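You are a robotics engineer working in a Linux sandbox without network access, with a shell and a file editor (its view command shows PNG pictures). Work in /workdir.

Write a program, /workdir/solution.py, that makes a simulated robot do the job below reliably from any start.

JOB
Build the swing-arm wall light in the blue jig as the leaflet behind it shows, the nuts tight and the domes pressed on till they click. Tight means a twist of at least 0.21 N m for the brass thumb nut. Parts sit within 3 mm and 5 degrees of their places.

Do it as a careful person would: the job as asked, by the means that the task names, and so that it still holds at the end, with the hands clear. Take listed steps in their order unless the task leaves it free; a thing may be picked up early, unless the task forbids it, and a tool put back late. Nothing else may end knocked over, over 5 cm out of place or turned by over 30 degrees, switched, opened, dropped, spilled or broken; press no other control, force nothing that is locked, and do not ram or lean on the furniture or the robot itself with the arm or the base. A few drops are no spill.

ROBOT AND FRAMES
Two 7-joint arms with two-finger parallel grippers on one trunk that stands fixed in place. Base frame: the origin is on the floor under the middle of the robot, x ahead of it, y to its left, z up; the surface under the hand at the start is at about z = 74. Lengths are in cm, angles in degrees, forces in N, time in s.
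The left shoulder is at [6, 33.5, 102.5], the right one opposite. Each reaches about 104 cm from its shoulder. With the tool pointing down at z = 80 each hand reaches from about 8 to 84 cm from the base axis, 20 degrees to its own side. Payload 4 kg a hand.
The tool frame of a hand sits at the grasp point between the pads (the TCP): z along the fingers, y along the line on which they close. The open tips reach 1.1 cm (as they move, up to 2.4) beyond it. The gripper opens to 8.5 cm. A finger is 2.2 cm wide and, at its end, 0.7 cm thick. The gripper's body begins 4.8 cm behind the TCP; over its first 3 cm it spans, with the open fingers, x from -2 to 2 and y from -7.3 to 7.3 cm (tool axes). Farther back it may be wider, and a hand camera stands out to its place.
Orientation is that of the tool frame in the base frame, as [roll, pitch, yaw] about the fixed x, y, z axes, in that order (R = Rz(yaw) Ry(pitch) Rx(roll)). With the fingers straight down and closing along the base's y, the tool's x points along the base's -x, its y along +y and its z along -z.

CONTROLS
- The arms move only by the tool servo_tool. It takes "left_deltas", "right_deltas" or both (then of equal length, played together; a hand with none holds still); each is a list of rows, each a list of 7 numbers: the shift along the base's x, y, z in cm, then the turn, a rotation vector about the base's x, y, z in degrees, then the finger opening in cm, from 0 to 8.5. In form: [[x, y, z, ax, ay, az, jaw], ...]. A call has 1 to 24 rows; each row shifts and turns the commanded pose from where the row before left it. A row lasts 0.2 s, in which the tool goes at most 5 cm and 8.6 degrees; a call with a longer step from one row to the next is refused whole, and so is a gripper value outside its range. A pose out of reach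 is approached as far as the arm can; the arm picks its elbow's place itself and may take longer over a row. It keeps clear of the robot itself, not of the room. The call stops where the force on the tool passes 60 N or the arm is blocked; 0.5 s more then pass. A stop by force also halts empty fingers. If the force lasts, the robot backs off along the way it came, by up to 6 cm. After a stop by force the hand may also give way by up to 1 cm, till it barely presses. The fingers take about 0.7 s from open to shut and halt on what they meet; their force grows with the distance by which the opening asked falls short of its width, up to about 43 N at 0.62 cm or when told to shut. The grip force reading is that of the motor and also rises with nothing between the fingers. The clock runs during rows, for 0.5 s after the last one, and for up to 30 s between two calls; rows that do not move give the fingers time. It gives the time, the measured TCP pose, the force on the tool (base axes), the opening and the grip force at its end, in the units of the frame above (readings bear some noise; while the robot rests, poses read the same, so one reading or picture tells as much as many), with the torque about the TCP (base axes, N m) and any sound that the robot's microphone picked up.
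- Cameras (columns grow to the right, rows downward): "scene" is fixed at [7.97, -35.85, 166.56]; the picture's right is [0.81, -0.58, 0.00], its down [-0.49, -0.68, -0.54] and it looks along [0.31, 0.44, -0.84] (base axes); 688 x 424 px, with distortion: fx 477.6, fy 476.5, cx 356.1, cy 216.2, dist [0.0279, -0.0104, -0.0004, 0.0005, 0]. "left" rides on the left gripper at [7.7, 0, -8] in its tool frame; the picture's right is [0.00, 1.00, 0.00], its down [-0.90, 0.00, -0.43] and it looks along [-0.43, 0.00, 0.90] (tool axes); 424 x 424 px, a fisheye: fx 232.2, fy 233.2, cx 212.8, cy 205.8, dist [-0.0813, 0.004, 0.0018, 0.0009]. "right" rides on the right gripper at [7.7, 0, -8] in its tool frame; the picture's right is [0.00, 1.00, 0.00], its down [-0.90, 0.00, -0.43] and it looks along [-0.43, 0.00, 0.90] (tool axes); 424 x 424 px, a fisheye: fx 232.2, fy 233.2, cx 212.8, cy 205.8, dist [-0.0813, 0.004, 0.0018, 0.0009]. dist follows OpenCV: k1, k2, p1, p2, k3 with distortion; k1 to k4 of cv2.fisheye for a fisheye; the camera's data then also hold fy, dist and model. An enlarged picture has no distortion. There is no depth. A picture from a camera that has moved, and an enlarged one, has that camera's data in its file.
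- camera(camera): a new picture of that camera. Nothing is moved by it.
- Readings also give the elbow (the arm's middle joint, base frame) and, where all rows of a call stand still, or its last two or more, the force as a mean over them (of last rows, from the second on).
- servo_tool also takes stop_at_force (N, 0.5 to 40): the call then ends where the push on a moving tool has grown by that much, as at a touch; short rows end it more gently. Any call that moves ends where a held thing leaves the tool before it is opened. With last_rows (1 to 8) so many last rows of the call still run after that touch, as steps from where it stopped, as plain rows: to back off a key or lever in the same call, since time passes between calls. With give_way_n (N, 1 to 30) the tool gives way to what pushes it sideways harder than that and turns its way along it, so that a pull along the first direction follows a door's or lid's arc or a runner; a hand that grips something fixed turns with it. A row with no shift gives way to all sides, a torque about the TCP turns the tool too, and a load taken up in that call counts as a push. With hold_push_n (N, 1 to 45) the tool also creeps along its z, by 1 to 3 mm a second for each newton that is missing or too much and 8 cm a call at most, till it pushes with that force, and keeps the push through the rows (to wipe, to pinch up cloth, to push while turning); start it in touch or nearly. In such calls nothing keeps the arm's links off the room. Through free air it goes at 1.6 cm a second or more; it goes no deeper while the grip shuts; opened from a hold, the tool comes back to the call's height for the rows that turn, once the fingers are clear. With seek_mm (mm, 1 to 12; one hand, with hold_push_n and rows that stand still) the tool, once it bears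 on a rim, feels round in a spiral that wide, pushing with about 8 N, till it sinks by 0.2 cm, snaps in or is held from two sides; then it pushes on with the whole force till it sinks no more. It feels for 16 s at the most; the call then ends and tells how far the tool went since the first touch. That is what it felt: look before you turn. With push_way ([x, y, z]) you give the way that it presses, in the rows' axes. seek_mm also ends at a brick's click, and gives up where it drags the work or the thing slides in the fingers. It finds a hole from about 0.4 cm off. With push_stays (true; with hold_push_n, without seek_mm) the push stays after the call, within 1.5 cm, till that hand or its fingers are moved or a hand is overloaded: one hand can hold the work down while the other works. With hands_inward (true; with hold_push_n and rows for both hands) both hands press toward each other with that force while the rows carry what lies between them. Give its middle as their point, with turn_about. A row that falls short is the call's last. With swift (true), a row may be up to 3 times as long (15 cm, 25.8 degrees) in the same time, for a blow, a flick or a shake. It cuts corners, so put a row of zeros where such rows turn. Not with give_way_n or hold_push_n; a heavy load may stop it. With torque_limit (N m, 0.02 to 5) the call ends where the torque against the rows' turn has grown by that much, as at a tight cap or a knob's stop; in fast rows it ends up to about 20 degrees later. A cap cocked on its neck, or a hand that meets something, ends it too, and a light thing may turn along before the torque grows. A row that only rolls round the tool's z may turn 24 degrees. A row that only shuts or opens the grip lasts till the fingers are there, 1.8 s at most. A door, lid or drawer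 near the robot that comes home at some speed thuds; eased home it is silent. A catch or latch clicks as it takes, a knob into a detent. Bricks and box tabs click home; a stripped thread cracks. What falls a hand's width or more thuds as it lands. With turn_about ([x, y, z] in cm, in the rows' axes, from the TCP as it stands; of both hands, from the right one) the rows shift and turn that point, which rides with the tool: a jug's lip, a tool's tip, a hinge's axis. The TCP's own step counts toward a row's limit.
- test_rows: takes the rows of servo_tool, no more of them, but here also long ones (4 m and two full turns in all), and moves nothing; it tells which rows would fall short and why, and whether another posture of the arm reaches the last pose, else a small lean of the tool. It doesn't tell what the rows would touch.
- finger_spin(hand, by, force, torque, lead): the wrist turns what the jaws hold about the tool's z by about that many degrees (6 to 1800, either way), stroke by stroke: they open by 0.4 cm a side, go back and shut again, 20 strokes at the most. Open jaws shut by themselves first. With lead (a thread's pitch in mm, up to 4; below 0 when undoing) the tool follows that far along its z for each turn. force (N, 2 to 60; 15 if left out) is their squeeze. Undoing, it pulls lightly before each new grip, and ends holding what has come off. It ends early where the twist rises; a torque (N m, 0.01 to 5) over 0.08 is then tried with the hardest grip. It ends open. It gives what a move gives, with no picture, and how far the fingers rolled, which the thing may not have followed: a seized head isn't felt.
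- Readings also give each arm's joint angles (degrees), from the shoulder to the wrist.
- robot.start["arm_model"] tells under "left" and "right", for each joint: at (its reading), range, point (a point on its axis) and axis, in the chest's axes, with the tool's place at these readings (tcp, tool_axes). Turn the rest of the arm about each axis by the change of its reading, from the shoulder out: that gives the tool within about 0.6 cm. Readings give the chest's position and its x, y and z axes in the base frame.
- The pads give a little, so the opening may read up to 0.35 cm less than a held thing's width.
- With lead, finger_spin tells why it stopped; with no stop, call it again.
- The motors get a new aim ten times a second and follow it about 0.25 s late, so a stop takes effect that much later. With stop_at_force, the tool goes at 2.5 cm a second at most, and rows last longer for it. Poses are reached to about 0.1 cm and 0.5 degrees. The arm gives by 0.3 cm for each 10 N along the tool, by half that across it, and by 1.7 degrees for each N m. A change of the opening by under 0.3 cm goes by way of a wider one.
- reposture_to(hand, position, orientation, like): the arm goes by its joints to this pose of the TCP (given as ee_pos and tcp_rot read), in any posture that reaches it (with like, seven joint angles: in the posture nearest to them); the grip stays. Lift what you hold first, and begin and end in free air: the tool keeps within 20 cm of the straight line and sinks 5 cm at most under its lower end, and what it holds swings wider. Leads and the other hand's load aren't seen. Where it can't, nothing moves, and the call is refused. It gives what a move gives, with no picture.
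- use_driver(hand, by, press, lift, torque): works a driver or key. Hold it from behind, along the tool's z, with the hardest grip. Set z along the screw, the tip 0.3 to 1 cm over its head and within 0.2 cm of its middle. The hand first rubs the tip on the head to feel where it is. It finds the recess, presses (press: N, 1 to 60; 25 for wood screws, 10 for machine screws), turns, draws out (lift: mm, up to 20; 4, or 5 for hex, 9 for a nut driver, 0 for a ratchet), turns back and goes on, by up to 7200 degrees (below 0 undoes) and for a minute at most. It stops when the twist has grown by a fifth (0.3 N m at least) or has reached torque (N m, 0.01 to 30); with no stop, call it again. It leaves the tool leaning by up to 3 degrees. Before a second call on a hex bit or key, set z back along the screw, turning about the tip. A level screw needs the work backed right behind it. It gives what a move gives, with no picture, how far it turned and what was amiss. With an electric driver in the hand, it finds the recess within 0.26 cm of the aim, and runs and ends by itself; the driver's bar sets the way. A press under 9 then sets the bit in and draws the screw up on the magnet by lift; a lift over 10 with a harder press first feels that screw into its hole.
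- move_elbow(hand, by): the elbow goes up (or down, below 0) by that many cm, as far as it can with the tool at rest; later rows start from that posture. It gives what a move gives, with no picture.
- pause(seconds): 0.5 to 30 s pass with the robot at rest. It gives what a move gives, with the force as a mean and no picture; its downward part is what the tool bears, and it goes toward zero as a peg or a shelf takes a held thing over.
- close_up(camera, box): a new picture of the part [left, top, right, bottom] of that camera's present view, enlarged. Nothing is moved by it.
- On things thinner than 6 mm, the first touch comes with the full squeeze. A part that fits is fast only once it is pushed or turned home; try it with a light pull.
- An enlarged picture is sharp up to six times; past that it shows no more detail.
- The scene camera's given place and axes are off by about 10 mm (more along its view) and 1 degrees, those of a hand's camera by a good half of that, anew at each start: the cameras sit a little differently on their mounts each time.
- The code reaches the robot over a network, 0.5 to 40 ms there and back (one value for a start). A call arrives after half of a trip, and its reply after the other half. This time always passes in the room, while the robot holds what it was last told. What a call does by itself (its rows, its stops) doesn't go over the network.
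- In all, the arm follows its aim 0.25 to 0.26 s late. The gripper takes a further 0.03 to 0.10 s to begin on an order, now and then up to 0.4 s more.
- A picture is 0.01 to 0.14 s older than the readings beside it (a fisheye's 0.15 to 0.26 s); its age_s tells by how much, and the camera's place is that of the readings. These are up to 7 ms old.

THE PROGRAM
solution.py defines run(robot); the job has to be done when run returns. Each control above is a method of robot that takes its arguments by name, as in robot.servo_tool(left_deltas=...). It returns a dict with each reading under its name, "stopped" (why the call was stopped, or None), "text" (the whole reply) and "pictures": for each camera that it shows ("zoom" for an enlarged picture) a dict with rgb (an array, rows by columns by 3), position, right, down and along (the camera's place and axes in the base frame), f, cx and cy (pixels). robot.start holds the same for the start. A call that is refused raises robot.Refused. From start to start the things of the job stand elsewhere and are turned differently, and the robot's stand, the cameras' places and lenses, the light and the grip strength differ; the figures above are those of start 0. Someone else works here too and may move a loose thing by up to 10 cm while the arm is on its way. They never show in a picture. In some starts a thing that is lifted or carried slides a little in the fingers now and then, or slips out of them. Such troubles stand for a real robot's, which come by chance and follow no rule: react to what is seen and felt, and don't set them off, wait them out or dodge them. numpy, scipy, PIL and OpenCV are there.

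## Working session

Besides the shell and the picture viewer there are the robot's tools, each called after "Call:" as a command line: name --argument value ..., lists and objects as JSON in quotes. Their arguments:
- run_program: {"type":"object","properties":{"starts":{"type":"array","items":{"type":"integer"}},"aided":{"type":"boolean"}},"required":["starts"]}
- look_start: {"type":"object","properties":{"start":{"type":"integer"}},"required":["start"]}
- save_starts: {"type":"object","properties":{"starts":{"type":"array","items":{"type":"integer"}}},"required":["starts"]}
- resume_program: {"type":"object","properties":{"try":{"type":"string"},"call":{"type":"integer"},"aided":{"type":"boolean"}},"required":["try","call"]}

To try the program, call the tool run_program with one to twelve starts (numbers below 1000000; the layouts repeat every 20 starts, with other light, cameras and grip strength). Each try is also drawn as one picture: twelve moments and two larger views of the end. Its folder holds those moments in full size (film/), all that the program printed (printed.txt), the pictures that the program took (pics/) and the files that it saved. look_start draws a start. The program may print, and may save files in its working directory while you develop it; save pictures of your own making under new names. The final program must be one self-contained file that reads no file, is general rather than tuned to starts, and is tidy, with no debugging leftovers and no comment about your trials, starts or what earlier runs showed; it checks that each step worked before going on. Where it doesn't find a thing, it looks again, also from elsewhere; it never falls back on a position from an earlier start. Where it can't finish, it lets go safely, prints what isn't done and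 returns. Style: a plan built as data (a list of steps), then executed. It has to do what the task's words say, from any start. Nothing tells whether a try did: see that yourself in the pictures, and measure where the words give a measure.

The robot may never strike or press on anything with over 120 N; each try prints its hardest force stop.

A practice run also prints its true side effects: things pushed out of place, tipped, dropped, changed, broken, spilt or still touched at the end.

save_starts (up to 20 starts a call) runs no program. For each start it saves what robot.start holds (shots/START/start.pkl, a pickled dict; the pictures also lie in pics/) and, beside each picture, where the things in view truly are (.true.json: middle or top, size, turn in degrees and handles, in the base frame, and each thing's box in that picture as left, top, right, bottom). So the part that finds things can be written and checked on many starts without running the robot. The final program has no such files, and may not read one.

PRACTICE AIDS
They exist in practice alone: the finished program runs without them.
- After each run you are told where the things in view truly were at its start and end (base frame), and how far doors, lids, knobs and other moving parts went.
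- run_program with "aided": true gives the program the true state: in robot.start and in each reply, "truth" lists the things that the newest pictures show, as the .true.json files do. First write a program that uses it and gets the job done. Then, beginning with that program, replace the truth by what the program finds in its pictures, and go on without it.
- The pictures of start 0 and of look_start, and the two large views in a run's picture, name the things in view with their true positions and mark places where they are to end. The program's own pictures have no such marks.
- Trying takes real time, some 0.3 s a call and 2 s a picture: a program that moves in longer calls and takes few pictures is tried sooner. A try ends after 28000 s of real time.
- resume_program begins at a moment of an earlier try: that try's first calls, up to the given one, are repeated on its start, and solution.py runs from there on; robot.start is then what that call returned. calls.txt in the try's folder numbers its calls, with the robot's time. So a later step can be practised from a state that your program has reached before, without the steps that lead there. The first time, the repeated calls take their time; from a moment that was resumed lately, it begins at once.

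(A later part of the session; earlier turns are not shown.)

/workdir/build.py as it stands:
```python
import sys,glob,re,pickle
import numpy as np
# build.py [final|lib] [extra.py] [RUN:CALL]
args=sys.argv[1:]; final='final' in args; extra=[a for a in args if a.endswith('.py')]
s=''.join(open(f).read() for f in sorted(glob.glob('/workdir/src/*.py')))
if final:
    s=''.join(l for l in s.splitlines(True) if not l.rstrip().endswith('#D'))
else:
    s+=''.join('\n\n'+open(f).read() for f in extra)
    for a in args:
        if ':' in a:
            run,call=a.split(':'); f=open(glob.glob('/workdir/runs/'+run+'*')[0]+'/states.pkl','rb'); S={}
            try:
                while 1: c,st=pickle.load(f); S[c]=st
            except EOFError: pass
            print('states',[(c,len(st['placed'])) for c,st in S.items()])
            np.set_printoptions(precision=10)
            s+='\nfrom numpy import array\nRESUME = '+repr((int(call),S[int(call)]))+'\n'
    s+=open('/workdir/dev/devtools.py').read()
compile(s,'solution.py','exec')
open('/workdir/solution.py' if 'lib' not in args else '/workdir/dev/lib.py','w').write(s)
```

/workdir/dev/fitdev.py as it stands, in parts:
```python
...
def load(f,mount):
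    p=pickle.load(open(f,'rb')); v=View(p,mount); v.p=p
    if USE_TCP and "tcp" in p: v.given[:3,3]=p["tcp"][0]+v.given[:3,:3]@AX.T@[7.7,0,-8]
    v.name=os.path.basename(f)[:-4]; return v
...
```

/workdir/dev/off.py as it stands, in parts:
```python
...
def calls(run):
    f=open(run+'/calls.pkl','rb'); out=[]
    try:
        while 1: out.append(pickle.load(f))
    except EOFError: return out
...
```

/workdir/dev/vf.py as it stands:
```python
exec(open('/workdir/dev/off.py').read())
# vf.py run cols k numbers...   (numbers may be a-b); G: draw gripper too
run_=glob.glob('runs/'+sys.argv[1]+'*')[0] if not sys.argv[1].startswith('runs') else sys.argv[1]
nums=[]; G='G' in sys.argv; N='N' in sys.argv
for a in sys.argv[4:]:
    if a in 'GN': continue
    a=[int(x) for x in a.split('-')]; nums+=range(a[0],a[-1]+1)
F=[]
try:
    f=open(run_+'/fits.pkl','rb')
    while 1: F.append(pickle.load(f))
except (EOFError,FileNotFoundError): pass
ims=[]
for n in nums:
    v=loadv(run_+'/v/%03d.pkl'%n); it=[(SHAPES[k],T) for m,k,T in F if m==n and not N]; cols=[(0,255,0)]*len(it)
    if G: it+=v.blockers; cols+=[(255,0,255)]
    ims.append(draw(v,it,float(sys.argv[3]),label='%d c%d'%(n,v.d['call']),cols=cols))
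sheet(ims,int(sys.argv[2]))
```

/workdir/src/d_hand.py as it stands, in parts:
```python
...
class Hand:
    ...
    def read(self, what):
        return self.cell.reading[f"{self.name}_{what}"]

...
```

```bash
cd /workdir; for s in 0 2 3; do echo == $s; grep -v -E "settled|track|gripped|stroke |pivot \[|short:|sound heard: snap" runs/015_start$s/printed.txt | sed -e "s/Slot(kind=//; s/pockets=//; s/np.float64//; s/height=//" | grep -v STEP | cut -c1-150; done | head -230
```

```text
== 0
[32 45s] jig [56.49  9.49 75.21] 0.013 [-0.21 -0.1  -0.72 -0.62 -0.06 -0.33] [-0.11  0.53  0.43 -0.43 -0.05  0.06] [0.71 0.9  0.83 0.79 0.83 0.77 0.9 
[57 73s] survey pivot 0.92 [43.4 42.3 78.3] 0; pivot 0.88 [43.7 13.4 78.3] 0; pivot 0.87 [43.7 20.7 78.3] 0; arm 0.98 [50.3 36.  76.1] 0; arm 0.92 [ 5
[71 113s]    held 21 pivot moved [-0.02  0.   -0.04] [-0.    0.44 -0.42] 0.935
[76 118s]    lowered pivot 6 left 0.108 [-0.03  0.02] [-0.2, 1.7, 3.2]
[80 122s]    confirm 22 'pivot', ('right',), 2.62) [-0.11  0.01  0.  ] 2.623 [-0.01 -0.01 -0.67] 0.812
[93 137s]    held 25 pivot moved [ 0.03  0.01 -0.07] [-0.06  0.13 -0.25] 0.944
[96 141s]    lowered pivot 6 left 0.161 [0.09 0.05] [-0.4, -0.6, 0.0]
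[100 144s]    confirm 26 'pivot', ('left',), 2.62) [-0.04  0.04  0.  ] 2.622 [ 0.   -0.01 -0.17] 0.809
[113 161s]    held 29 pivot moved [ 0.01  0.01 -0.05] [0.07 0.33 0.07] 0.956
[117 166s]    lowered pivot 6 left 0.152 [0.02 0.02] [-0.1, 0.1, 0.4]
[121 169s]    confirm 30 'pivot', ('middle',), 2.62) [-0.02  0.07  0.  ] 2.623 [-0.01 -0.01  0.25] 0.877
[134 186s]    held 33 arm moved [-0.01 -0.03 -0.  ] [0.06 0.16 0.03] 0.900
[140 195s]    lowered arm 6 left -0.051 [ 0.01 -0.09] [-0.7, 1.0, 1.1]
[144 198s]    confirm 34 'arm', ('left', 'middle'), 4.18) [-0.02 -0.03 -0.05] 4.133 [0.17 0.11 0.27] 0.950
[160 220s]    held 37 lamp moved [-0.08  0.03  0.05] [-0.14  0.35  0.43] 0.762
[165 228s]    lowered lamp 6 left -0.073 [0.07 0.02] [-0.9, -1.0, 3.8]
[169 232s]    confirm 38 'lamp', ('right',), 4.18) [0.04 0.04 0.06] 4.238 [0.28 0.49 0.04] 0.894
[183 252s]    held 41 washer moved [-0.02  0.06  0.03] [0.23 0.93 0.12] 0.818
[186 259s]    lowered washer 6 left 0.401 [-0.04  0.02] [0.2, -0.1, 1.3]
[190 262s]    confirm 42 'washer', ('right',), 5.28) [-0.03 -0.03  0.08] 5.355 [ 0.01 -0.05  0.01] 0.946
[205 281s]    held 45 washer moved [-0.04 -0.   -0.05] [-0.81  1.8  -0.02] 0.830
[208 287s]    lowered washer 6 left 0.242 [ 0.13 -0.11] [-0.8, 0.5, 0.6]
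[212 290s]    confirm 46 'washer', ('left',), 5.28) [ 0.04 -0.07 -0.15] 5.129 [ 0.02 -0.27 -0.01] 0.881
[225 305s]    held 49 washer moved [-0.06 -0.02  0.01] [-0.76  0.6   0.03] 0.812
[228 311s]    lowered washer 6 left 0.215 [ 0.05 -0.04] [0.1, 0.4, 0.6]
[232 314s]    confirm 50 'washer', ('middle',), 5.28) [ 0.1  -0.09 -0.02] 5.257 [0.06 0.25 0.  ] 0.974
[247 334s]    held 53 bracket moved [ 0.07 -0.   -0.03] [0.17 0.33 1.38] 0.793
[252 342s]    lowered bracket 6 left 0.025 [-0.04 -0.04] [0.7, 0.4, -0.2]
[256 345s]    confirm 54 'bracket', ('left',), 6.38) [-0.03 -0.05 -0.  ] 6.377 [-0.06  0.16 -0.29] 0.801
[271 366s]    held 57 arm moved [ 0.07 -0.01 -0.15] [-0.41 -1.44  0.04] 0.903
[274 372s]    lowered arm 6 left 0.126 [ 0.05 -0.07] [0.6, -0.4, 0.6]
[278 375s]    confirm 58 'arm', ('right', 'middle'), 6.38) [ 0.04 -0.06 -0.16] 6.219 [-0.11  0.03 -0.27] 0.864
[292 389s]    held 61 nut moved [0.03 0.04 0.02] [-0.1  -0.02 -0.02] 0.902
[294 392s]    lowered nut 6 left 0.902 [0.03 0.06] [0.6, -0.5, 1.1]
[298 396s]    confirm 62 'nut', ('right',), 7.93) [ 0.    0.05 -0.04] 8.788 [0.02 0.01 0.03] 0.885
[343 508s]    spin [ 0.05  0.08 -0.06] fingers rolled: 11.0 | strokes: 2 | stopped: the twist at the wrist rose to the torque asked for
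[346 510s]    confirm 63 'nut', ('right',), 7.93) [0.03 0.02 0.01] 7.944 [-0.13  0.08 -0.  ] 0.833
[360 530s]    held 66 nut moved [-0.05  0.01 -0.03] [0.19 0.28 0.01] 0.931
[364 534s]    lowered nut 6 left 0.966 [ 0.03 -0.02] [-0.7, 0.7, -0.1]
[368 538s]    confirm 67 'nut', ('left',), 7.93) [ 0.01 -0.02 -0.05] 8.848 [-0.08 -0.1  -0.06] 0.858
[411 650s]    spin [ 0.06  0.05 -0.2 ] fingers rolled: 1.0 | strokes: 2 | stopped: the twist at the wrist rose to the torque asked for
[414 653s]    confirm 68 'nut', ('left',), 7.93) [ 0.03 -0.04  0.05] 7.980 [ 0.05 -0.03  0.  ] 0.814
[428 669s]    held 71 nut moved [ 0.    0.01 -0.06] [0.03 0.06 0.1 ] 0.905
[431 673s]    lowered nut 6 left 0.956 [ 0.02 -0.04] [0.5, -0.6, 0.8]
[435 676s]    confirm 72 'nut', ('middle',), 7.93) [ 0.02 -0.03 -0.04] 8.850 [-0.   -0.08 -0.02] 0.930
[481 793s]    spin [-0.04  0.02 -0.08] fingers rolled: 11.0 | strokes: 2 | stopped: the twist at the wrist rose to the torque asked for
[484 795s]    confirm 73 'nut', ('middle',), 7.93) [-0.    0.    0.03] 7.964 [ 0.12  0.02 -0.01] 0.820
[499 817s]    held 76 dome moved [-0.07  0.03  0.07] [-0.34 -0.05 -0.1 ] 0.812
[501 821s]    lowered dome 6 left -0.079 [-0.05  0.03] [-2.0, 0.5, 1.7]
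[505 824s]    confirm 77 'dome', ('right',), 7.49) [-0.04  0.03  0.01] 7.417 [ 0.02 -0.05 -0.02] 0.953
[522 846s]    held 80 dome moved [-0.07  0.01  0.02] [0.33 0.11 0.11] 0.960
[525 851s]    lowered dome 6 left -0.026 [-0.08  0.02] [-2.1, 0.9, -1.7]
[529 854s]    confirm 81 'dome', ('left',), 7.49) [-0.04  0.   -0.01] 7.455 [-0.08 -0.13 -0.07] 0.978
[542 869s]    held 84 dome moved [-0.06  0.01  0.02] [-0.29  0.19  0.1 ] 0.860
[546 874s]    lowered dome 6 left -0.022 [-0.06  0.05] [-2.8, 0.7, -0.7]
[550 877s]    confirm 85 'dome', ('middle',), 7.49) [-0.01 -0.    0.02] 7.485 [ 0.07 -0.07 -0.07] 0.709
real time 1798 s, cpu 33 s, 85 views
== 2
[32 44s] jig [46.5  -0.51 75.25] 0.017 [-0.02  0.17  0.85 -0.41  0.18 -0.44] [ 0.01  0.01 -0.52  0.11 -0.28  0.77] [0.76 0.87 0.81 0.82 0.85 0.8  0.93
[57 73s] survey pivot 0.90 [33.7 10.7 78.4] 0; pivot 0.89 [33.7 17.9 78.4] 0; pivot 0.89 [33.7  3.4 78.4] 0; arm 0.97 [40.3 25.9 76.1] 0; arm 0.92 [ 4
[72 114s]    held 21 pivot moved [ 0.04  0.06 -0.03] [ 0.26  0.3  -0.48] 0.947
[76 119s]    lowered pivot 6 left 0.110 [0.04 0.06] [-0.6, 0.2, 1.2]
[80 122s]    confirm 22 'pivot', ('right',), 2.62) [-0.05  0.    0.  ] 2.621 [ 0.01  0.01 -0.09] 0.827
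[97 142s]    held 25 pivot moved [ 0.02 -0.02 -0.  ] [-0.26  0.25 -0.13] 0.882
[101 147s]    lowered pivot 6 left 0.131 [ 0.01 -0.07] [-0.5, 0.4, 0.1]
[105 150s]    confirm 26 'pivot', ('left',), 2.62) [-0.06 -0.01  0.  ] 2.622 [-0.02 -0.    0.61] 0.867
[118 165s]    held 29 pivot moved [ 0.02 -0.02 -0.03] [-0.11  0.18 -0.53] 0.928
[120 168s]    lowered pivot 6 left 0.107 [0.06 0.01] [0.7, 0.2, 0.4]
[124 171s]    confirm 30 'pivot', ('middle',), 2.62) [0.01 0.07 0.  ] 2.623 [-0.03  0.    0.04] 0.876
[138 187s]    held 33 arm moved [ 0.   -0.04 -0.04] [ 0.07 -0.38  0.3 ] 0.896
[142 195s]    lowered arm 6 left 0.035 [-0.03  0.  ] [-1.6, 1.2, 4.6]
[146 198s]    confirm 34 'arm', ('left', 'middle'), 4.18) [-0.03 -0.02 -0.  ] 4.179 [0.04 0.04 0.15] 0.928
[161 218s]    held 37 lamp moved [-0.08  0.02 -0.21] [-0.1  -0.93  0.13] 0.301
put on the lamp (right): the lamp cannot be made out in the fingers
[161 218s] TROUBLE
[163 223s]    lowered lamp 5 left -0.003 [ 0.07 -0.39] [0.8, 0.6, 0.1]
[168 230s]    confirm 38 'lamp', ('right',), 4.18) [ 0.   -0.   -0.03] 4.155 [ 0.02 -0.02 -0.05] 0.064
[171 232s]    confirm 39 'arm', ('left', 'middle'), 4.18) [-0.06 -0.01 -0.04] 4.142 [-0.01 -0.03 -0.04] 0.927
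[174 236s]    confirm 40 'pivot', ('right',), 2.62) [0.09 0.04 0.  ] 2.622 [-0.01  0.01  0.34] 0.921
[199 261s] survey lamp 0.90 [ 34.1 -38.2  77.1] 8; washer 0.95 [27.  18.  76.6] 0; washer 0.93 [27.  10.7 76.6] 0; washer 0.91 [27.   3.4 76.6] 0; bra
[214 295s]    held 51 lamp moved [ 0.08  0.02 -0.05] [ 0.4   0.05 -1.32] 0.279
put on the lamp (right): the lamp cannot be made out in the fingers
[214 295s] TROUBLE
[216 301s]    lowered lamp 5 left 0.082 [-0.    0.13] [0.1, -0.2, -0.5]
[221 306s]    confirm 52 'lamp', ('right',), 4.18) [-0.02 -0.02  0.01] 4.190 [-0.01 -0.04 -0.16] 0.092
[224 309s]    confirm 53 'arm', ('left', 'middle'), 4.18) [ 0.03  0.   -0.11] 4.027 [0.17 0.17 0.24] 0.920
[227 312s]    confirm 54 'pivot', ('right',), 2.62) [-0.08  0.12  0.  ] 2.623 [-0.01 -0.02 -0.22] 0.935
[252 342s] survey lamp 0.86 [ 34.2 -39.1  77.2] 8; washer 0.93 [27.  18.  76.6] 0; washer 0.92 [27.   3.4 76.6] 0; washer 0.91 [27.  10.7 76.6] 0; bra
[267 377s]    held 65 lamp moved [ 0.03 -0.02  0.03] [0.18 1.16 0.52] 0.133
put on the lamp (right): the lamp cannot be made out in the fingers
[267 377s] TROUBLE
[269 382s]    lowered lamp 5 left 0.350 [ 0.14 -0.14] [0.5, -0.3, 0.9]
[274 388s]    confirm 66 'lamp', ('right',), 4.18) [ 0.02  0.01 -0.06] 4.123 [0.04 0.05 0.28] 0.062
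[277 391s]    confirm 67 'arm', ('left', 'middle'), 4.18) [-0.04 -0.03  0.04] 4.070 [ 0.15 -0.08 -0.21] 0.912
[280 395s]    confirm 68 'pivot', ('right',), 2.62) [-0.02 -0.07  0.  ] 2.625 [ 0.02 -0.01 -0.09] 0.906
[305 424s] survey lamp 0.88 [ 34.2 -41.3  76.6] 4; washer 0.96 [27.  18.  76.6] 0; washer 0.89 [27.   3.4 76.6] 0; washer 0.88 [27.  10.7 76.6] 0; bra
[319 458s]    held 79 lamp moved [-0.14  0.01 -0.01] [-0.23 -0.15  1.34] 0.186
put on the lamp (right): the lamp cannot be made out in the fingers
[319 458s] TROUBLE
[321 463s]    lowered lamp 5 left -0.122 [-0.1  -0.03] [0.6, 0.4, 0.9]
[326 469s]    confirm 80 'lamp', ('right',), 4.18) [-0.01  0.03 -0.01] 4.171 [ 0.01 -0.09 -0.43] 0.082
[329 473s]    confirm 81 'arm', ('left', 'middle'), 4.18) [-0.    0.02  0.05] 4.120 [-0.17 -0.19  0.1 ] 0.942
[332 476s]    confirm 82 'pivot', ('right',), 2.62) [ 0.08 -0.06  0.  ] 2.625 [-0.    0.01  0.39] 0.918
[357 501s] survey lamp 0.90 [ 32.3 -42.4  76.6] 3; washer 0.93 [27.  18.  76.6] 0; washer 0.91 [27.   3.4 76.6] 0; washer 0.91 [27.  10.7 76.6] 0; bra
[371 535s]    held 93 lamp moved [ 0.    0.01 -0.05] [-0.4  -2.25  0.67] 0.499
[374 542s]    lowered lamp 6 left 0.121 [ 0.01 -0.18] [1.0, 0.2, 0.4]
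[378 546s]    confirm 94 'lamp', ('right',), 4.18) [-0.01 -0.05  0.07] 4.248 [-0.06  0.04  1.19] 0.665
[392 562s]    held 97 washer moved [-0.    0.05  0.  ] [-0.09 -0.06  0.18] 0.825
[396 566s]    lowered washer 6 left 3.609 [ 0.03 -0.05] [0.1, -0.5, 0.1]
[397 567s]    lowered washer 12 left 3.529 [ 0.04 -0.05] [0.0, 1.3, -0.1]
[400 569s]    held 98 washer moved [ 0.01  0.01 -0.11] [ 0.88 -3.84 -0.06] 0.802
[403 576s]    lowered washer 6 left 0.357 [-0.07  0.06] [-0.5, -0.5, 1.2]
[407 579s]    confirm 99 'washer', ('right',), 5.28) [-0.    0.06  0.16] 5.445 [-0.29  0.22  0.02] 0.928
[421 598s]    held 102 washer moved [-0.03 -0.01 -0.08] [-0.17  1.94  0.02] 0.898
[424 604s]    lowered washer 6 left 0.351 [ 0.02 -0.09] [-0.7, 0.8, 1.2]
[428 607s]    confirm 103 'washer', ('left',), 5.28) [ 0.04 -0.09 -0.06] 5.220 [0.03 0.1  0.  ] 0.975
[443 629s]    held 106 washer moved [ 0.01  0.04 -0.01] [-0.39  0.33 -0.16] 0.831
[447 636s]    lowered washer 6 left 0.118 [-0.1   0.02] [0.4, -0.9, 0.8]
[451 639s]    confirm 107 'washer', ('middle',), 5.28) [-0.08  0.03  0.01] 5.291 [ 0.06  0.   -0.01] 0.977
[465 658s]    held 110 bracket moved [-0.09 -0.03 -0.08] [-0.42  0.74  0.42] 0.537
[468 663s]    lowered bracket 6 left 0.685 [-0.01 -0.11] [-0.2, -0.2, -2.1]
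[469 665s]    lowered bracket 12 left 0.634 [-0.01 -0.11] [0.4, 0.1, -1.9]
[472 667s]    held 111 bracket moved [-0.06 -0.01 -0.01] [-0.64  1.   -0.35] 0.440
[475 672s]    lowered bracket 6 left 0.704 [-0.02 -0.01] [0.7, 0.1, -1.6]
[476 674s]    lowered bracket 12 left 0.604 [-0.01 -0.03] [0.4, 1.7, 0.5]
[479 676s]    held 112 bracket moved [-0.01  0.01 -0.01] [-0.37  0.96  0.85] 0.446
[482 681s]    lowered bracket 6 left 0.608 [0.06 0.09] [0.0, 0.3, 0.8]
[483 683s]    lowered bracket 12 left 0.517 [0.03 0.1 ] [-1.2, 0.2, 0.5]
put on the bracket (left): the bracket does not go down into its place
[483 683s] TROUBLE
[485 688s]    lowered bracket 5 left 0.081 [-0.    0.03] [-0.3, 0.9, -0.2]
[490 694s]    confirm 113 'bracket', ('left',), 6.38) [ 0.03 -0.01 -0.02] 6.358 [-0.   0.  -0.4] 0.067
[493 696s]    confirm 114 'washer', ('middle',), 5.28) [0.02 0.04 0.05] 5.336 [-0.08  0.08 -0.01] 0.959
[496 698s]    confirm 115 'washer', ('left',), 5.28) [ 0.11 -0.02  0.07] 5.292 [-0.13  0.07  0.  ] 0.954
[500 705s]    confirm 116 'washer', ('right',), 5.28) [0.02 0.01 0.01] 5.451 [-0.19  0.07  0.02] 0.932
[525 730s] survey bracket 0.88 [37.3 38.7 76.5] 4; arm 0.92 [ 40.3 -27.   76.1] 0; nut 0.91 [ 26.7 -11.7  75.9] 0; nut 0.90 [ 26.7 -19.   75.9] 0; nut
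[538 758s]    held 127 bracket moved [-0.05 -0.02 -0.02] [ 0.09 -0.53  0.44] 0.843
[540 763s]    lowered bracket 6 left 0.029 [0.02 0.14] [0.1, 0.3, -0.2]
[544 766s]    confirm 128 'bracket', ('left',), 6.38) [-0.01  0.06  0.09] 6.474 [-0.14  0.23  0.04] 0.744
[558 784s]    held 131 arm moved [-0.04  0.01 -0.01] [-0.11 -0.02 -0.02] 0.850
[561 790s]    lowered arm 6 left -0.009 [0.09 0.01] [-1.3, -0.3, 2.1]
[565 793s]    confirm 132 'arm', ('right', 'middle'), 6.38) [ 0.04 -0.02 -0.1 ] 6.281 [-0.06  0.01 -0.21] 0.898
[578 807s]    held 135 nut moved [-0.06  0.05  0.01] [-0.1   0.28  0.  ] 0.903
[580 811s]    lowered nut 6 left 0.902 [-0.01 -0.02] [0.1, -0.1, 1.0]
[584 814s]    confirm 136 'nut', ('right',), 7.93) [ 0.   -0.03  0.08] 8.907 [ 0.04 -0.    0.06] 0.892
[627 920s]    spin [-0.03 -0.01  0.02] fingers rolled: 48.0 | strokes: 2 | stopped: the twist at the wrist rose to the torque asked for
[630 922s]    confirm 137 'nut', ('right',), 7.93) [-0.03 -0.04  0.11] 8.035 [ 0.04  0.03 -0.02] 0.819
[646 943s]    held 140 nut moved [-0.03 -0.01  0.01] [-0.02  0.23  0.  ] 0.944
[649 946s]    lowered nut 6 left 0.914 [-0.06 -0.02] [0.3, -2.8, 1.6]
[653 950s]    confirm 141 'nut', ('left',), 7.93) [-0.02 -0.04 -0.03] 8.810 [-0.11 -0.04  0.01] 0.853
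[700 1057s]    spin [0.03 0.01 0.03] fingers rolled: 11.0 | strokes: 2 | stopped: the twist at the wrist rose to the torque asked for
[703 1059s]    confirm 142 'nut', ('left',), 7.93) [ 0.01 -0.02  0.07] 7.997 [ 0.06  0.08 -0.01] 0.828
[717 1075s]    held 145 nut moved [-0.03 -0.02  0.  ] [-0.1   0.11 -0.03] 0.860
[720 1079s]    lowered nut 6 left 0.886 [-0.01 -0.03] [0.2, -0.1, 0.2]
[724 1082s]    confirm 146 'nut', ('middle',), 7.93) [-0.02 -0.04 -0.03] 8.786 [-0.13 -0.02 -0.03] 0.866
[771 1196s]    spin [-0.   -0.02 -0.05] fingers rolled: 41.0 | strokes: 2 | stopped: the twist at the wrist rose to the torque asked for
[774 1198s]    confirm 147 'nut', ('middle',), 7.93) [ 0.   -0.06  0.04] 7.969 [ 0.13 -0.06  0.  ] 0.848
[789 1218s]    held 150 dome moved [-0.09  0.05  0.06] [-0.05  0.22 -0.09] 0.949
[792 1223s]    lowered dome 6 left -0.066 [-0.19  0.01] [-2.5, -1.2, -1.4]
[796 1226s]    confirm 151 'dome', ('right',), 7.49) [-0.12  0.03  0.03] 7.450 [ 0.06 -0.2   0.01] 1.000
[811 1245s]    held 154 dome moved [-0.05 -0.01  0.06] [ 0.19 -0.36 -0.2 ] 0.825
[816 1251s]    lowered dome 6 left -0.036 [-0.04  0.01] [-1.2, 3.2, 4.3]
[820 1254s]    confirm 155 'dome', ('left',), 7.49) [-0.05 -0.01 -0.04] 7.417 [-0.1  -0.04  0.17] 1.000
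[835 1274s]    held 158 dome moved [-0.08  0.05  0.04] [-0.04  0.31 -0.21] 0.942
[839 1279s]    lowered dome 6 left -0.054 [-0.06 -0.14] [0.6, -2.8, 0.6]
[843 1282s]    confirm 159 'dome', ('middle',), 7.49) [-0.02 -0.1   0.  ] 7.439 [ 0.22 -0.02 -0.16] 0.895
real time 2381 s, cpu 112 s, 159 views
== 3
[32 46s] jig [61.49 -5.46 75.2 ] 0.039 [-0.34  0.27  0.09 -0.11  0.13  0.15] [-0.17 -0.35 -0.12  0.2   0.3  -0.33] [0.75 0.89 0.82 0.69 0.74 0.72 0.86
[57 77s] survey pivot 0.87 [48.7 -1.6 78.3] 0; pivot 0.87 [48.4 34.1 78.3] 0; pivot 0.84 [39.2 22.3 78.3] 0; arm 0.96 [55.3 21.1 76.1] 0; arm 0.94 [ 5
[71 115s]    held 21 pivot moved [0.04 0.05 0.03] [ 0.69 -0.37  0.61] 0.338
put on the pivot (right): the pivot cannot be made out in the fingers
[71 115s] TROUBLE
[73 119s]    lowered pivot 5 left 2.350 [ 0.14 -0.26] [-1.2, 1.0, 0.2]
[78 124s]    confirm 22 'pivot', ('right',), 2.62) [-0.05 -0.09  0.  ] 2.620 [ 0.    0.   -0.39] 0.131
[103 149s] survey pivot 0.87 [48.8 -1.8 78.3] 0; pivot 0.86 [48.4 34.1 78.3] 0; pivot 0.82 [39.2 22.2 78.3] 0; arm 0.97 [55.3 21.1 76.1] 0; arm 0.94 [
[118 186s]    held 33 pivot moved [0.02 0.01 0.01] [-0.06  0.36  0.33] 0.889
[121 191s]    lowered pivot 6 left 0.076 [-0.02 -0.05] [-0.5, 0.7, 3.0]
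[125 195s]    confirm 34 'pivot', ('right',), 2.62) [-0.07 -0.07  0.  ] 2.623 [ 0.01 -0.    0.18] 0.809
[140 214s]    held 37 pivot moved [ 0.08  0.02 -0.04] [-0.12 -0.06 -0.98] 0.897
[143 218s]    lowered pivot 6 left 0.123 [ 0.1  -0.03] [0.2, -0.4, 0.4]
[147 222s]    confirm 38 'pivot', ('left',), 2.62) [-0.04  0.03  0.  ] 2.623 [-0.01 -0.    0.14] 0.850
[161 240s]    held 41 pivot moved [ 0.02  0.01 -0.02] [-0.05  0.37 -0.81] 0.851
[166 245s]    lowered pivot 6 left 0.087 [ 0.01 -0.01] [0.1, 1.0, 4.8]
[170 249s]    confirm 42 'pivot', ('middle',), 2.62) [-0.04  0.05 -0.  ] 2.620 [ 0.01  0.02 -0.89] 0.960
[184 265s]    held 45 arm moved [ 0.06 -0.01  0.02] [-0.44 -0.69  0.09] 0.919
[187 272s]    lowered arm 6 left -0.031 [ 0.03 -0.01] [-0.3, -1.2, 2.1]
[191 276s]    confirm 46 'arm', ('left', 'middle'), 4.18) [ 0.    0.01 -0.13] 4.048 [0.28 0.09 0.17] 0.901
[206 297s]    held 49 lamp moved [ 0.03 -0.   -0.11] [-0.11 -1.73  1.72] 0.560
[210 305s]    lowered lamp 6 left 0.147 [-0.01  0.06] [1.4, 0.7, 0.9]
[214 308s]    confirm 50 'lamp', ('right',), 4.18) [-0.04  0.01  0.01] 4.193 [-0.02  0.12 -0.15] 0.911
[228 325s]    held 53 washer moved [-0.01 -0.    0.02] [ 0.28 -0.53  0.05] 0.855
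[232 332s]    lowered washer 6 left 0.350 [-0.05 -0.06] [1.2, 0.6, 2.2]
[236 335s]    confirm 54 'washer', ('right',), 5.28) [0.01 0.01 0.17] 5.451 [-0.12  0.31 -0.01] 0.952
[252 357s]    held 57 washer moved [-0.02 -0.01  0.03] [-0.43  0.56 -0.09] 0.825
[256 364s]    lowered washer 6 left 0.221 [-0.07 -0.01] [0.3, 0.7, 0.4]
[260 367s]    confirm 58 'washer', ('left',), 5.28) [-0.03  0.01  0.04] 5.319 [-0.03  0.11  0.01] 0.951
[275 390s]    held 61 washer moved [0.02 0.   0.  ] [0.1  0.23 0.  ] 0.825
[278 396s]    lowered washer 6 left 0.146 [0.01 0.02] [-1.8, -0.6, 4.2]
[282 400s]    confirm 62 'washer', ('middle',), 5.28) [0.02 0.   0.02] 5.300 [-0.01  0.02 -0.01] 0.994
[299 427s]    held 65 bracket moved [ 0.05 -0.01 -0.02] [-0.3  -0.05 -0.44] 0.865
[304 434s]    lowered bracket 6 left -0.032 [0.05 0.03] [-0.7, -1.8, 2.1]
[308 438s]    confirm 66 'bracket', ('left',), 6.38) [ 0.05  0.02 -0.03] 6.352 [-0.05  0.33 -0.09] 0.858
[322 456s]    held 69 arm moved [ 0.03 -0.03 -0.1 ] [-0.39 -1.02 -0.08] 0.859
[325 462s]    lowered arm 6 left 0.049 [-0.01  0.06] [0.0, 0.3, 0.6]
[329 465s]    confirm 70 'arm', ('right', 'middle'), 6.38) [-0.03  0.02 -0.08] 6.298 [-0.14  0.03 -0.14] 0.907
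[342 480s]    held 73 nut moved [-0.    0.    0.01] [ 0.21  0.13 -0.11] 0.883
[344 483s]    lowered nut 6 left 0.892 [ 0.06 -0.03] [0.4, 0.0, 0.1]
[348 487s]    confirm 74 'nut', ('right',), 7.93) [ 0.04 -0.03 -0.02] 8.804 [ 0.02 -0.03 -0.02] 0.927
[392 597s]    spin [0.07 0.07 0.06] fingers rolled: 1.0 | strokes: 2 | stopped: the twist at the wrist rose to the torque asked for
[395 599s]    confirm 75 'nut', ('right',), 7.93) [ 0.08 -0.01  0.04] 7.969 [-0.11  0.2   0.  ] 0.862
[410 621s]    held 78 nut moved [0.02 0.01 0.  ] [-0.07 -0.18  0.03] 0.869
[413 624s]    lowered nut 6 left 0.897 [ 0.09 -0.04] [-0.4, -0.2, 1.0]
[417 628s]    confirm 79 'nut', ('left',), 7.93) [ 0.05 -0.02 -0.02] 8.811 [ 0.    0.01 -0.02] 0.867
[462 747s]    spin [ 0.1   0.08 -0.04] fingers rolled: 66.0 | strokes: 2 | stopped: the twist at the wrist rose to the torque asked for
[465 749s]    confirm 80 'nut', ('left',), 7.93) [ 0.07 -0.    0.01] 7.939 [-0.02  0.12 -0.  ] 0.870
[482 770s]    held 83 nut moved [-0.01  0.01  0.01] [-0.22  0.17  0.06] 0.944
[486 775s]    lowered nut 6 left 0.880 [ 0.08 -0.01] [0.2, 2.0, 0.0]
[490 778s]    confirm 84 'nut', ('middle',), 7.93) [0.03 0.01 0.03] 8.841 [-0.05  0.1  -0.  ] 0.854
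[534 902s]    spin [ 0.1   0.02 -0.03] fingers rolled: 39.0 | strokes: 2 | stopped: the twist at the wrist rose to the torque asked for
[537 904s]    confirm 85 'nut', ('middle',), 7.93) [ 0.04 -0.03 -0.01] 7.924 [0.02 0.07 0.  ] 0.870
[550 921s]    held 88 dome moved [-0.05  0.    0.02] [-0.15  0.31 -0.04] 0.959
[553 926s]    lowered dome 6 left -0.052 [-0.07 -0.06] [-1.0, -0.5, -0.4]
[557 929s]    confirm 89 'dome', ('right',), 7.49) [-0.08 -0.05 -0.02] 7.422 [ 0.06 -0.22 -0.02] 0.972
[572 950s]    held 92 dome moved [-0.02  0.01  0.05] [-0.18  0.05  0.47] 0.954
[576 956s]    lowered dome 6 left -0.061 [ 0.02 -0.09] [-1.4, 0.4, 1.6]
[580 959s]    confirm 93 'dome', ('left',), 7.49) [-0.   -0.06 -0.03] 7.401 [ 0.02 -0.03  0.  ] 1.000
[595 980s]    held 96 dome moved [-0.06  0.    0.06] [-0.07  0.05 -0.82] 0.922
[599 986s]    lowered dome 6 left -0.049 [ 0.   -0.04] [0.4, -0.8, 1.3]
```

```bash
cd /workdir; python3 build.py lib; python3 dev/vf.py 015_start1 4 1.2 37-40 43-46; cp view/v.png view/v2.png; python3 dev/vf.py 015_start2 4 1.2 37 51 65 79 93 110 127 97; cp view/v.png view/v3.png;  python3 dev/vf.py 015_start3 3 1.2 19-21
```

```text
(no output)
```

View /workdir/view/v2.png

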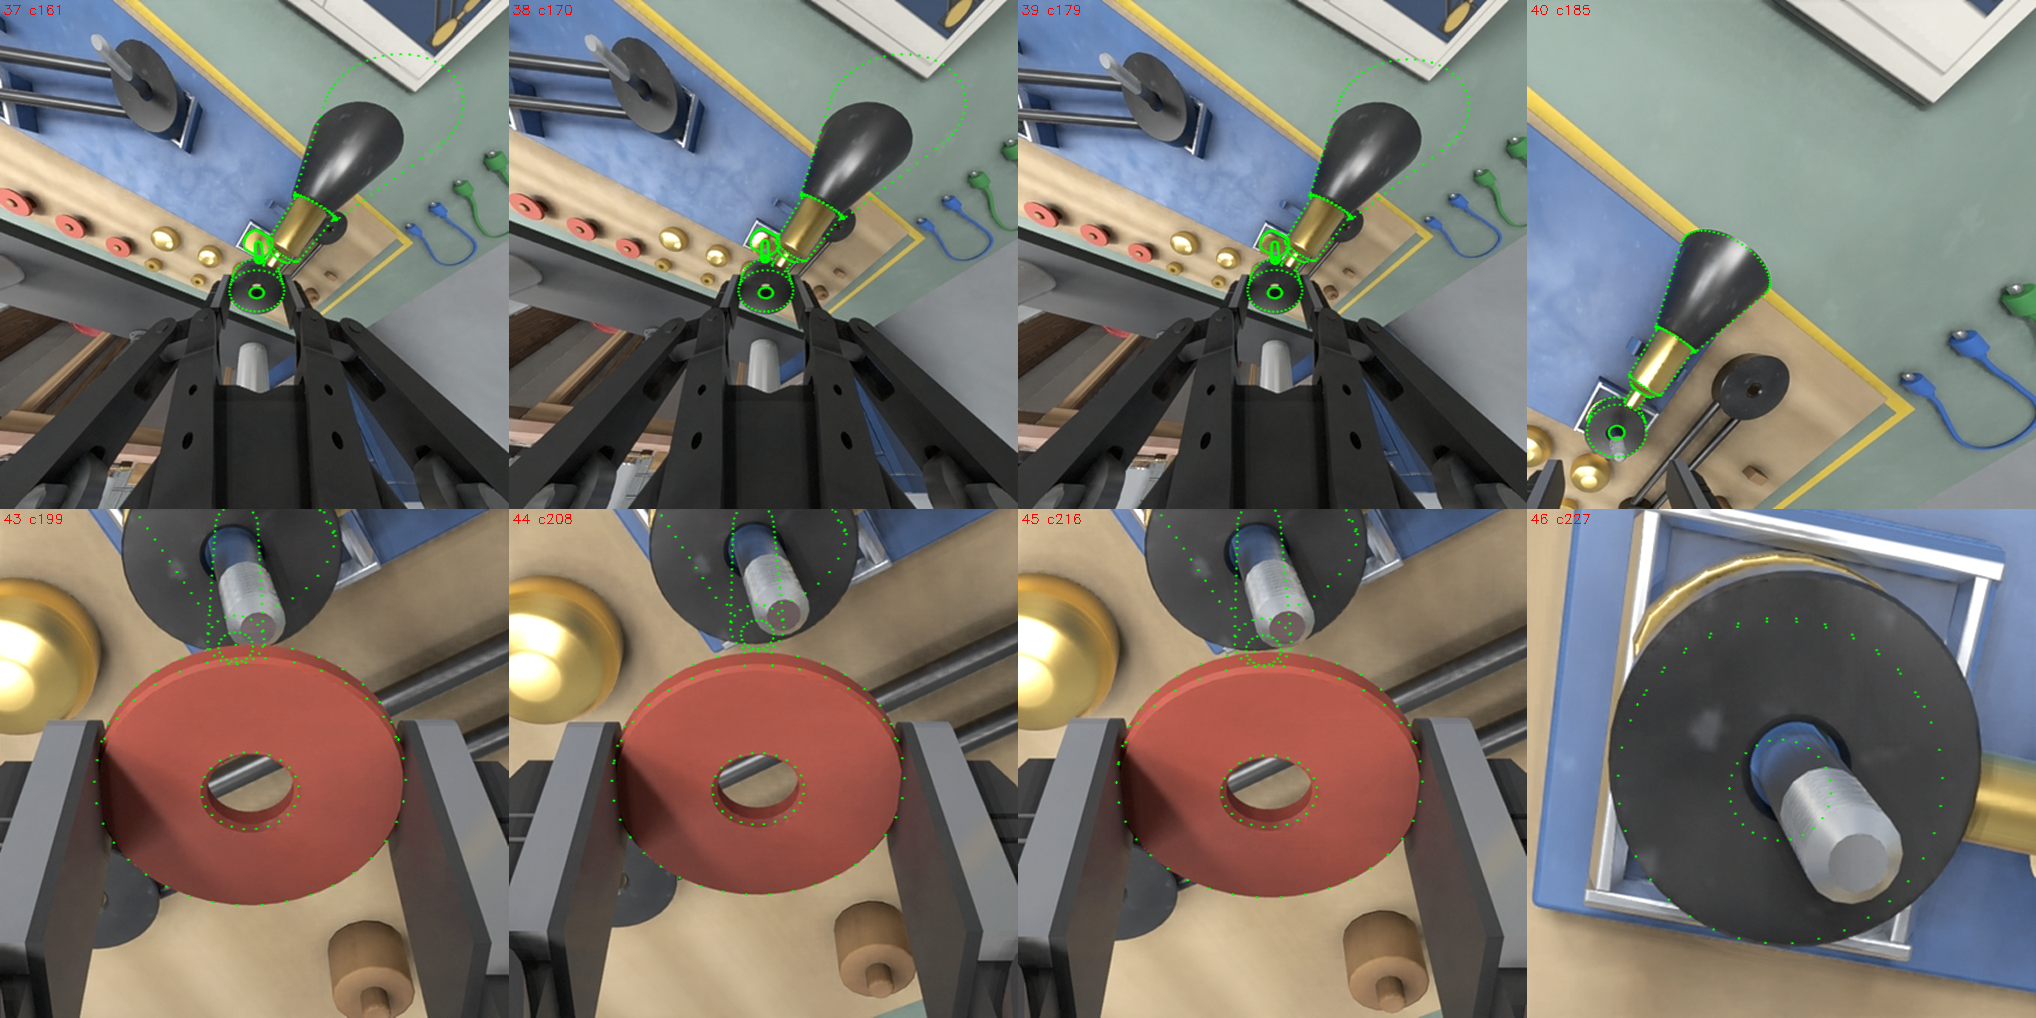

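View /workdir/view/v3.png

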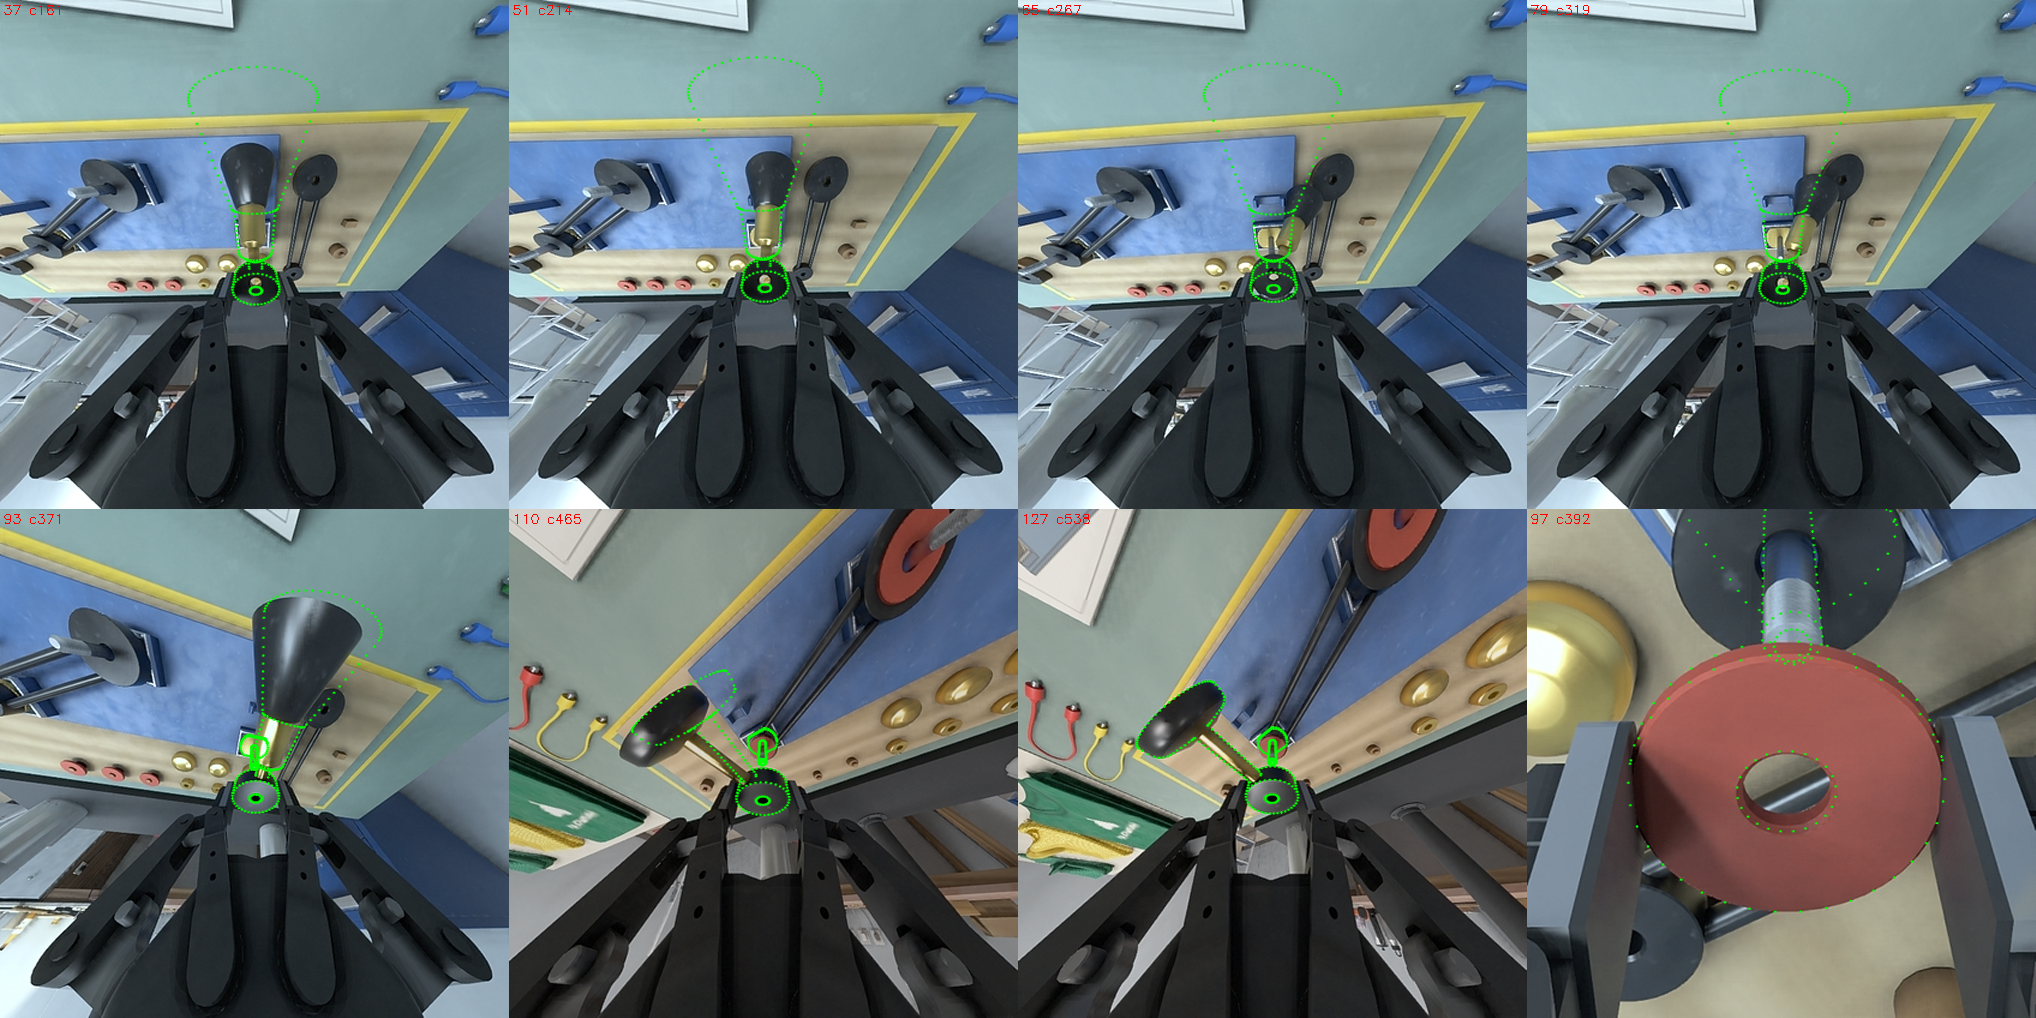

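View /workdir/view/v.png

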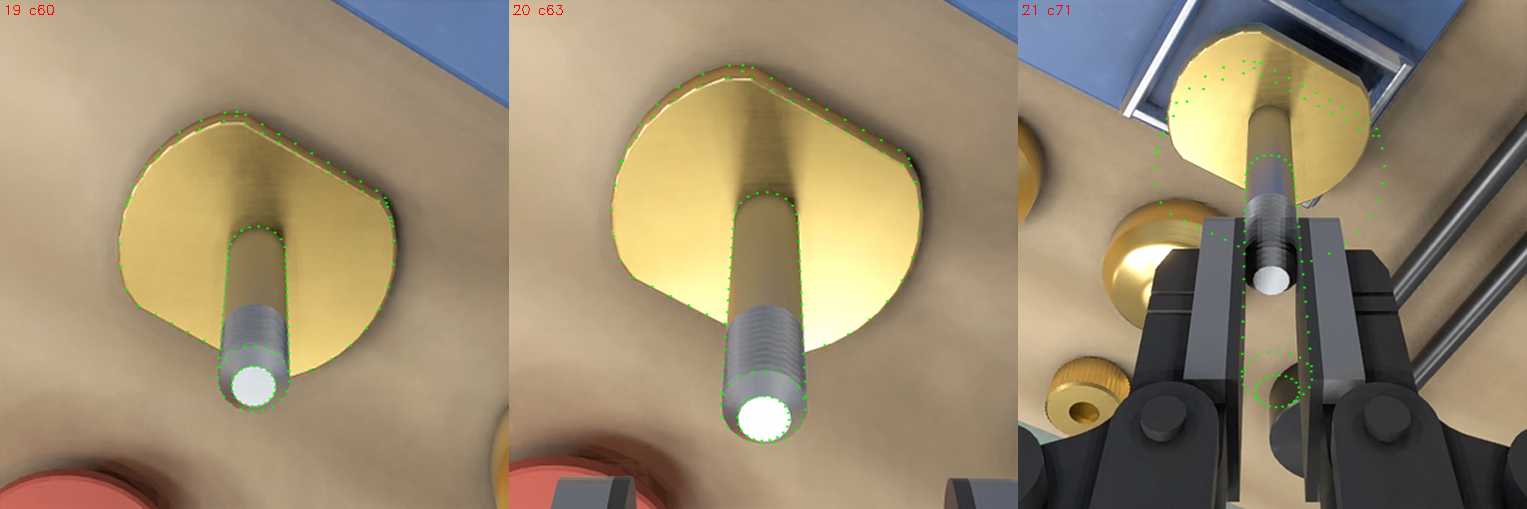

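```bash
cd /workdir; grep "stroke " runs/015_start[023]/printed.txt | awk 'NR%4==1' | cut -c1-220; python3 - <<'E'
import pickle
s=pickle.load(open('/workdir/shots/0/start.pkl','rb'))
print(s['arm_model']['left']['range'], s['arm_model']['right']['range'])
exec(open('/workdir/dev/off.py').read())
for r in ('015_start0','015_start2','015_start3'):
    C=calls('runs/'+r)[1:]
    for h in('left','right'):
        J=np.array([c[2][h+'_joint angles'] for c in C if h+'_joint angles' in c[2]]); E=np.array([c[2][h+'_elbow'] for c in C if h+'_elbow' in c[2]])
        print(r,h,J.min(0),J.max(0),E.min(0),E.max(0))
E
```

```text
runs/015_start0/printed.txt:[303 406s]    stroke 0.858 [-0.06  0.02  0.73] 2.800 11.700 [0.0, 0.03, 0.05] [65.3, 56.7, 71.8, 88.4, -54.9, 75.6, -112.5]
runs/015_start0/printed.txt:[324 458s]    stroke 0.341 [-0.06 -0.    0.13] 2.760 11.300 [-0.01, -0.08, -0.01] [65.1, 57.0, 71.2, 88.6, -54.9, 74.9, -112.4]
runs/015_start0/printed.txt:[373 550s]    stroke 0.918 [ 0.04 -0.06  0.82] 2.800 10.900 [0.06, -0.02, -0.02] [-31.2, 56.5, -73.7, 98.2, 57.6, 72.0, 106.5]
runs/015_start0/printed.txt:[393 600s]    stroke 0.401 [-0.07  0.01  0.22] 2.780 10.700 [0.06, -0.03, 0.04] [-30.7, 55.7, -71.5, 98.9, 57.0, 69.9, 107.4]
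runs/015_start0/printed.txt:[440 687s]    stroke 0.920 [-0.07 -0.01  0.82] 2.780 8.400 [0.05, 0.05, 0.02] [-3.8, 64.1, -68.9, 70.3, 58.5, 80.6, 120.3]
runs/015_start0/printed.txt:[462 740s]    stroke 0.403 [ 0.07 -0.01  0.34] 2.770 9.400 [0.01, 0.02, -0.05] [-3.9, 65.5, -70.3, 69.7, 59.9, 81.7, 119.9]
runs/015_start2/printed.txt:[589 824s]    stroke 0.977 [-0.07 -0.09  1.  ] 2.790 5.500 [0.01, 0.06, -0.02] [73.2, 54.2, 87.5, 115.4, -58.0, 73.4, -94.7]
runs/015_start2/printed.txt:[609 872s]    stroke 0.460 [-0.09 -0.04  0.46] 2.760 8.100 [0.07, 0.09, 0.01] [71.9, 50.0, 81.5, 115.5, -55.1, 67.9, -97.8]
runs/015_start2/printed.txt:[659 961s]    stroke 0.880 [ 0.06 -0.06  0.81] 2.760 5.600 [0.06, 0.04, 0.0] [-21.3, 56.8, -82.1, 111.1, 60.6, 72.2, 97.7]
runs/015_start2/printed.txt:[681 1011s]    stroke 0.363 [0.07 0.09 0.36] 2.750 7.600 [-0.07, 0.07, 0.03] [-20.8, 53.6, -77.7, 111.8, 58.6, 67.7, 99.6]
runs/015_start2/printed.txt:[730 1094s]    stroke 0.856 [-0.13  0.01  0.86] 2.760 5.700 [-0.04, 0.01, -0.05] [6.7, 61.2, -68.9, 78.9, 57.0, 77.4, 116.6]
runs/015_start2/printed.txt:[752 1145s]    stroke 0.339 [0.01 0.03 0.28] 2.810 8.400 [0.03, 0.01, -0.06] [5.7, 63.4, -72.0, 79.5, 60.1, 78.6, 114.7]
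runs/015_start3/printed.txt:[353 498s]    stroke 0.874 [-0.05 -0.08  0.74] 2.740 5.200 [-0.03, 0.01, -0.03] [48.4, 56.3, 72.2, 89.8, -54.9, 75.1, -112.0]
runs/015_start3/printed.txt:[373 547s]    stroke 0.358 [-0.05 -0.04  0.22] 2.800 6.700 [-0.04, 0.02, -0.02] [48.1, 56.5, 71.5, 90.0, -55.1, 74.6, -111.9]
runs/015_start3/printed.txt:[423 640s]    stroke 0.881 [ 0.11 -0.03  0.87] 2.760 8.000 [0.0, 0.04, 0.05] [-8.1, 60.9, -68.4, 78.9, 56.4, 76.8, 117.5]
runs/015_start3/printed.txt:[444 692s]    stroke 0.365 [-0.01  0.07  0.33] 2.760 6.600 [-0.01, 0.02, 0.02] [-8.4, 61.7, -69.0, 79.4, 57.4, 76.9, 116.6]
runs/015_start3/printed.txt:[495 790s]    stroke 0.911 [-0.03 -0.07  0.83] 2.810 7.800 [0.0, -0.03, 0.06] [45.9, 63.5, 60.3, 54.8, -51.8, 83.6, -130.0]
runs/015_start3/printed.txt:[515 844s]    stroke 0.395 [ 0.01 -0.09  0.29] 2.790 7.900 [0.02, 0.03, -0.01] [44.7, 62.5, 55.4, 54.6, -47.6, 81.4, -131.6]
[[-175.0, 175.0], [-126.0, 126.0], [-175.0, 175.0], [2.0, 145.0], [-175.0, 175.0], [-117.0, 117.0], [-175.0, 175.0]] [[-175.0, 175.0], [-126.0, 126.0], [-175.0, 175.0], [2.0, 145.0], [-175.0, 175.0], [-117.0, 117.0], [-175.0, 175.0]]
015_start0 left [ -61.3    4.7  -76.2   49.   -57.9   21.  -124.6] [ 54.   65.5  83.  131.   60.6  86.4 129.2] [  7.82   3.75 120.31] [ 44.28  52.27 144.68]
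015_start0 right [ -48.2    4.4  -74.    52.3  -58.3   26.5 -115.3] [ 66.2  62.6  75.8 117.   60.5  90.2 141.7] [  8.38 -42.   122.24] [ 43.06  -0.25 144.73]
015_start2 left [ -69.6   -8.1  -82.1   75.1  -59.1   19.4 -119. ] [ 75.5  63.5  90.7 131.6  61.4  80.9 119.6] [  0.34  -2.06 121.95] [ 43.42  46.75 144.69]
015_start2 right [ -64.6   -8.3  -84.9   61.6  -58.    12.4 -121.2] [ 73.2  59.1  87.5 142.2  62.9  93.7 140. ] [  1.19 -48.24 124.48] [ 38.61  -0.09 144.85]
015_start3 left [ -75.4    4.9  -71.9   44.2  -56.9   26.2 -117.6] [ 56.6  63.8  72.6 124.2  59.8  90.9 127.4] [  7.09   2.89 120.63] [ 42.88  41.01 144.65]
015_start3 right [ -54.6    4.7  -81.6   46.4  -55.2   25.2 -132.5] [ 48.5  67.4  72.2 120.9  59.1  91.7 146.5] [  7.76 -58.27 119.18] [ 44.72  -6.18 144.7 ]
```

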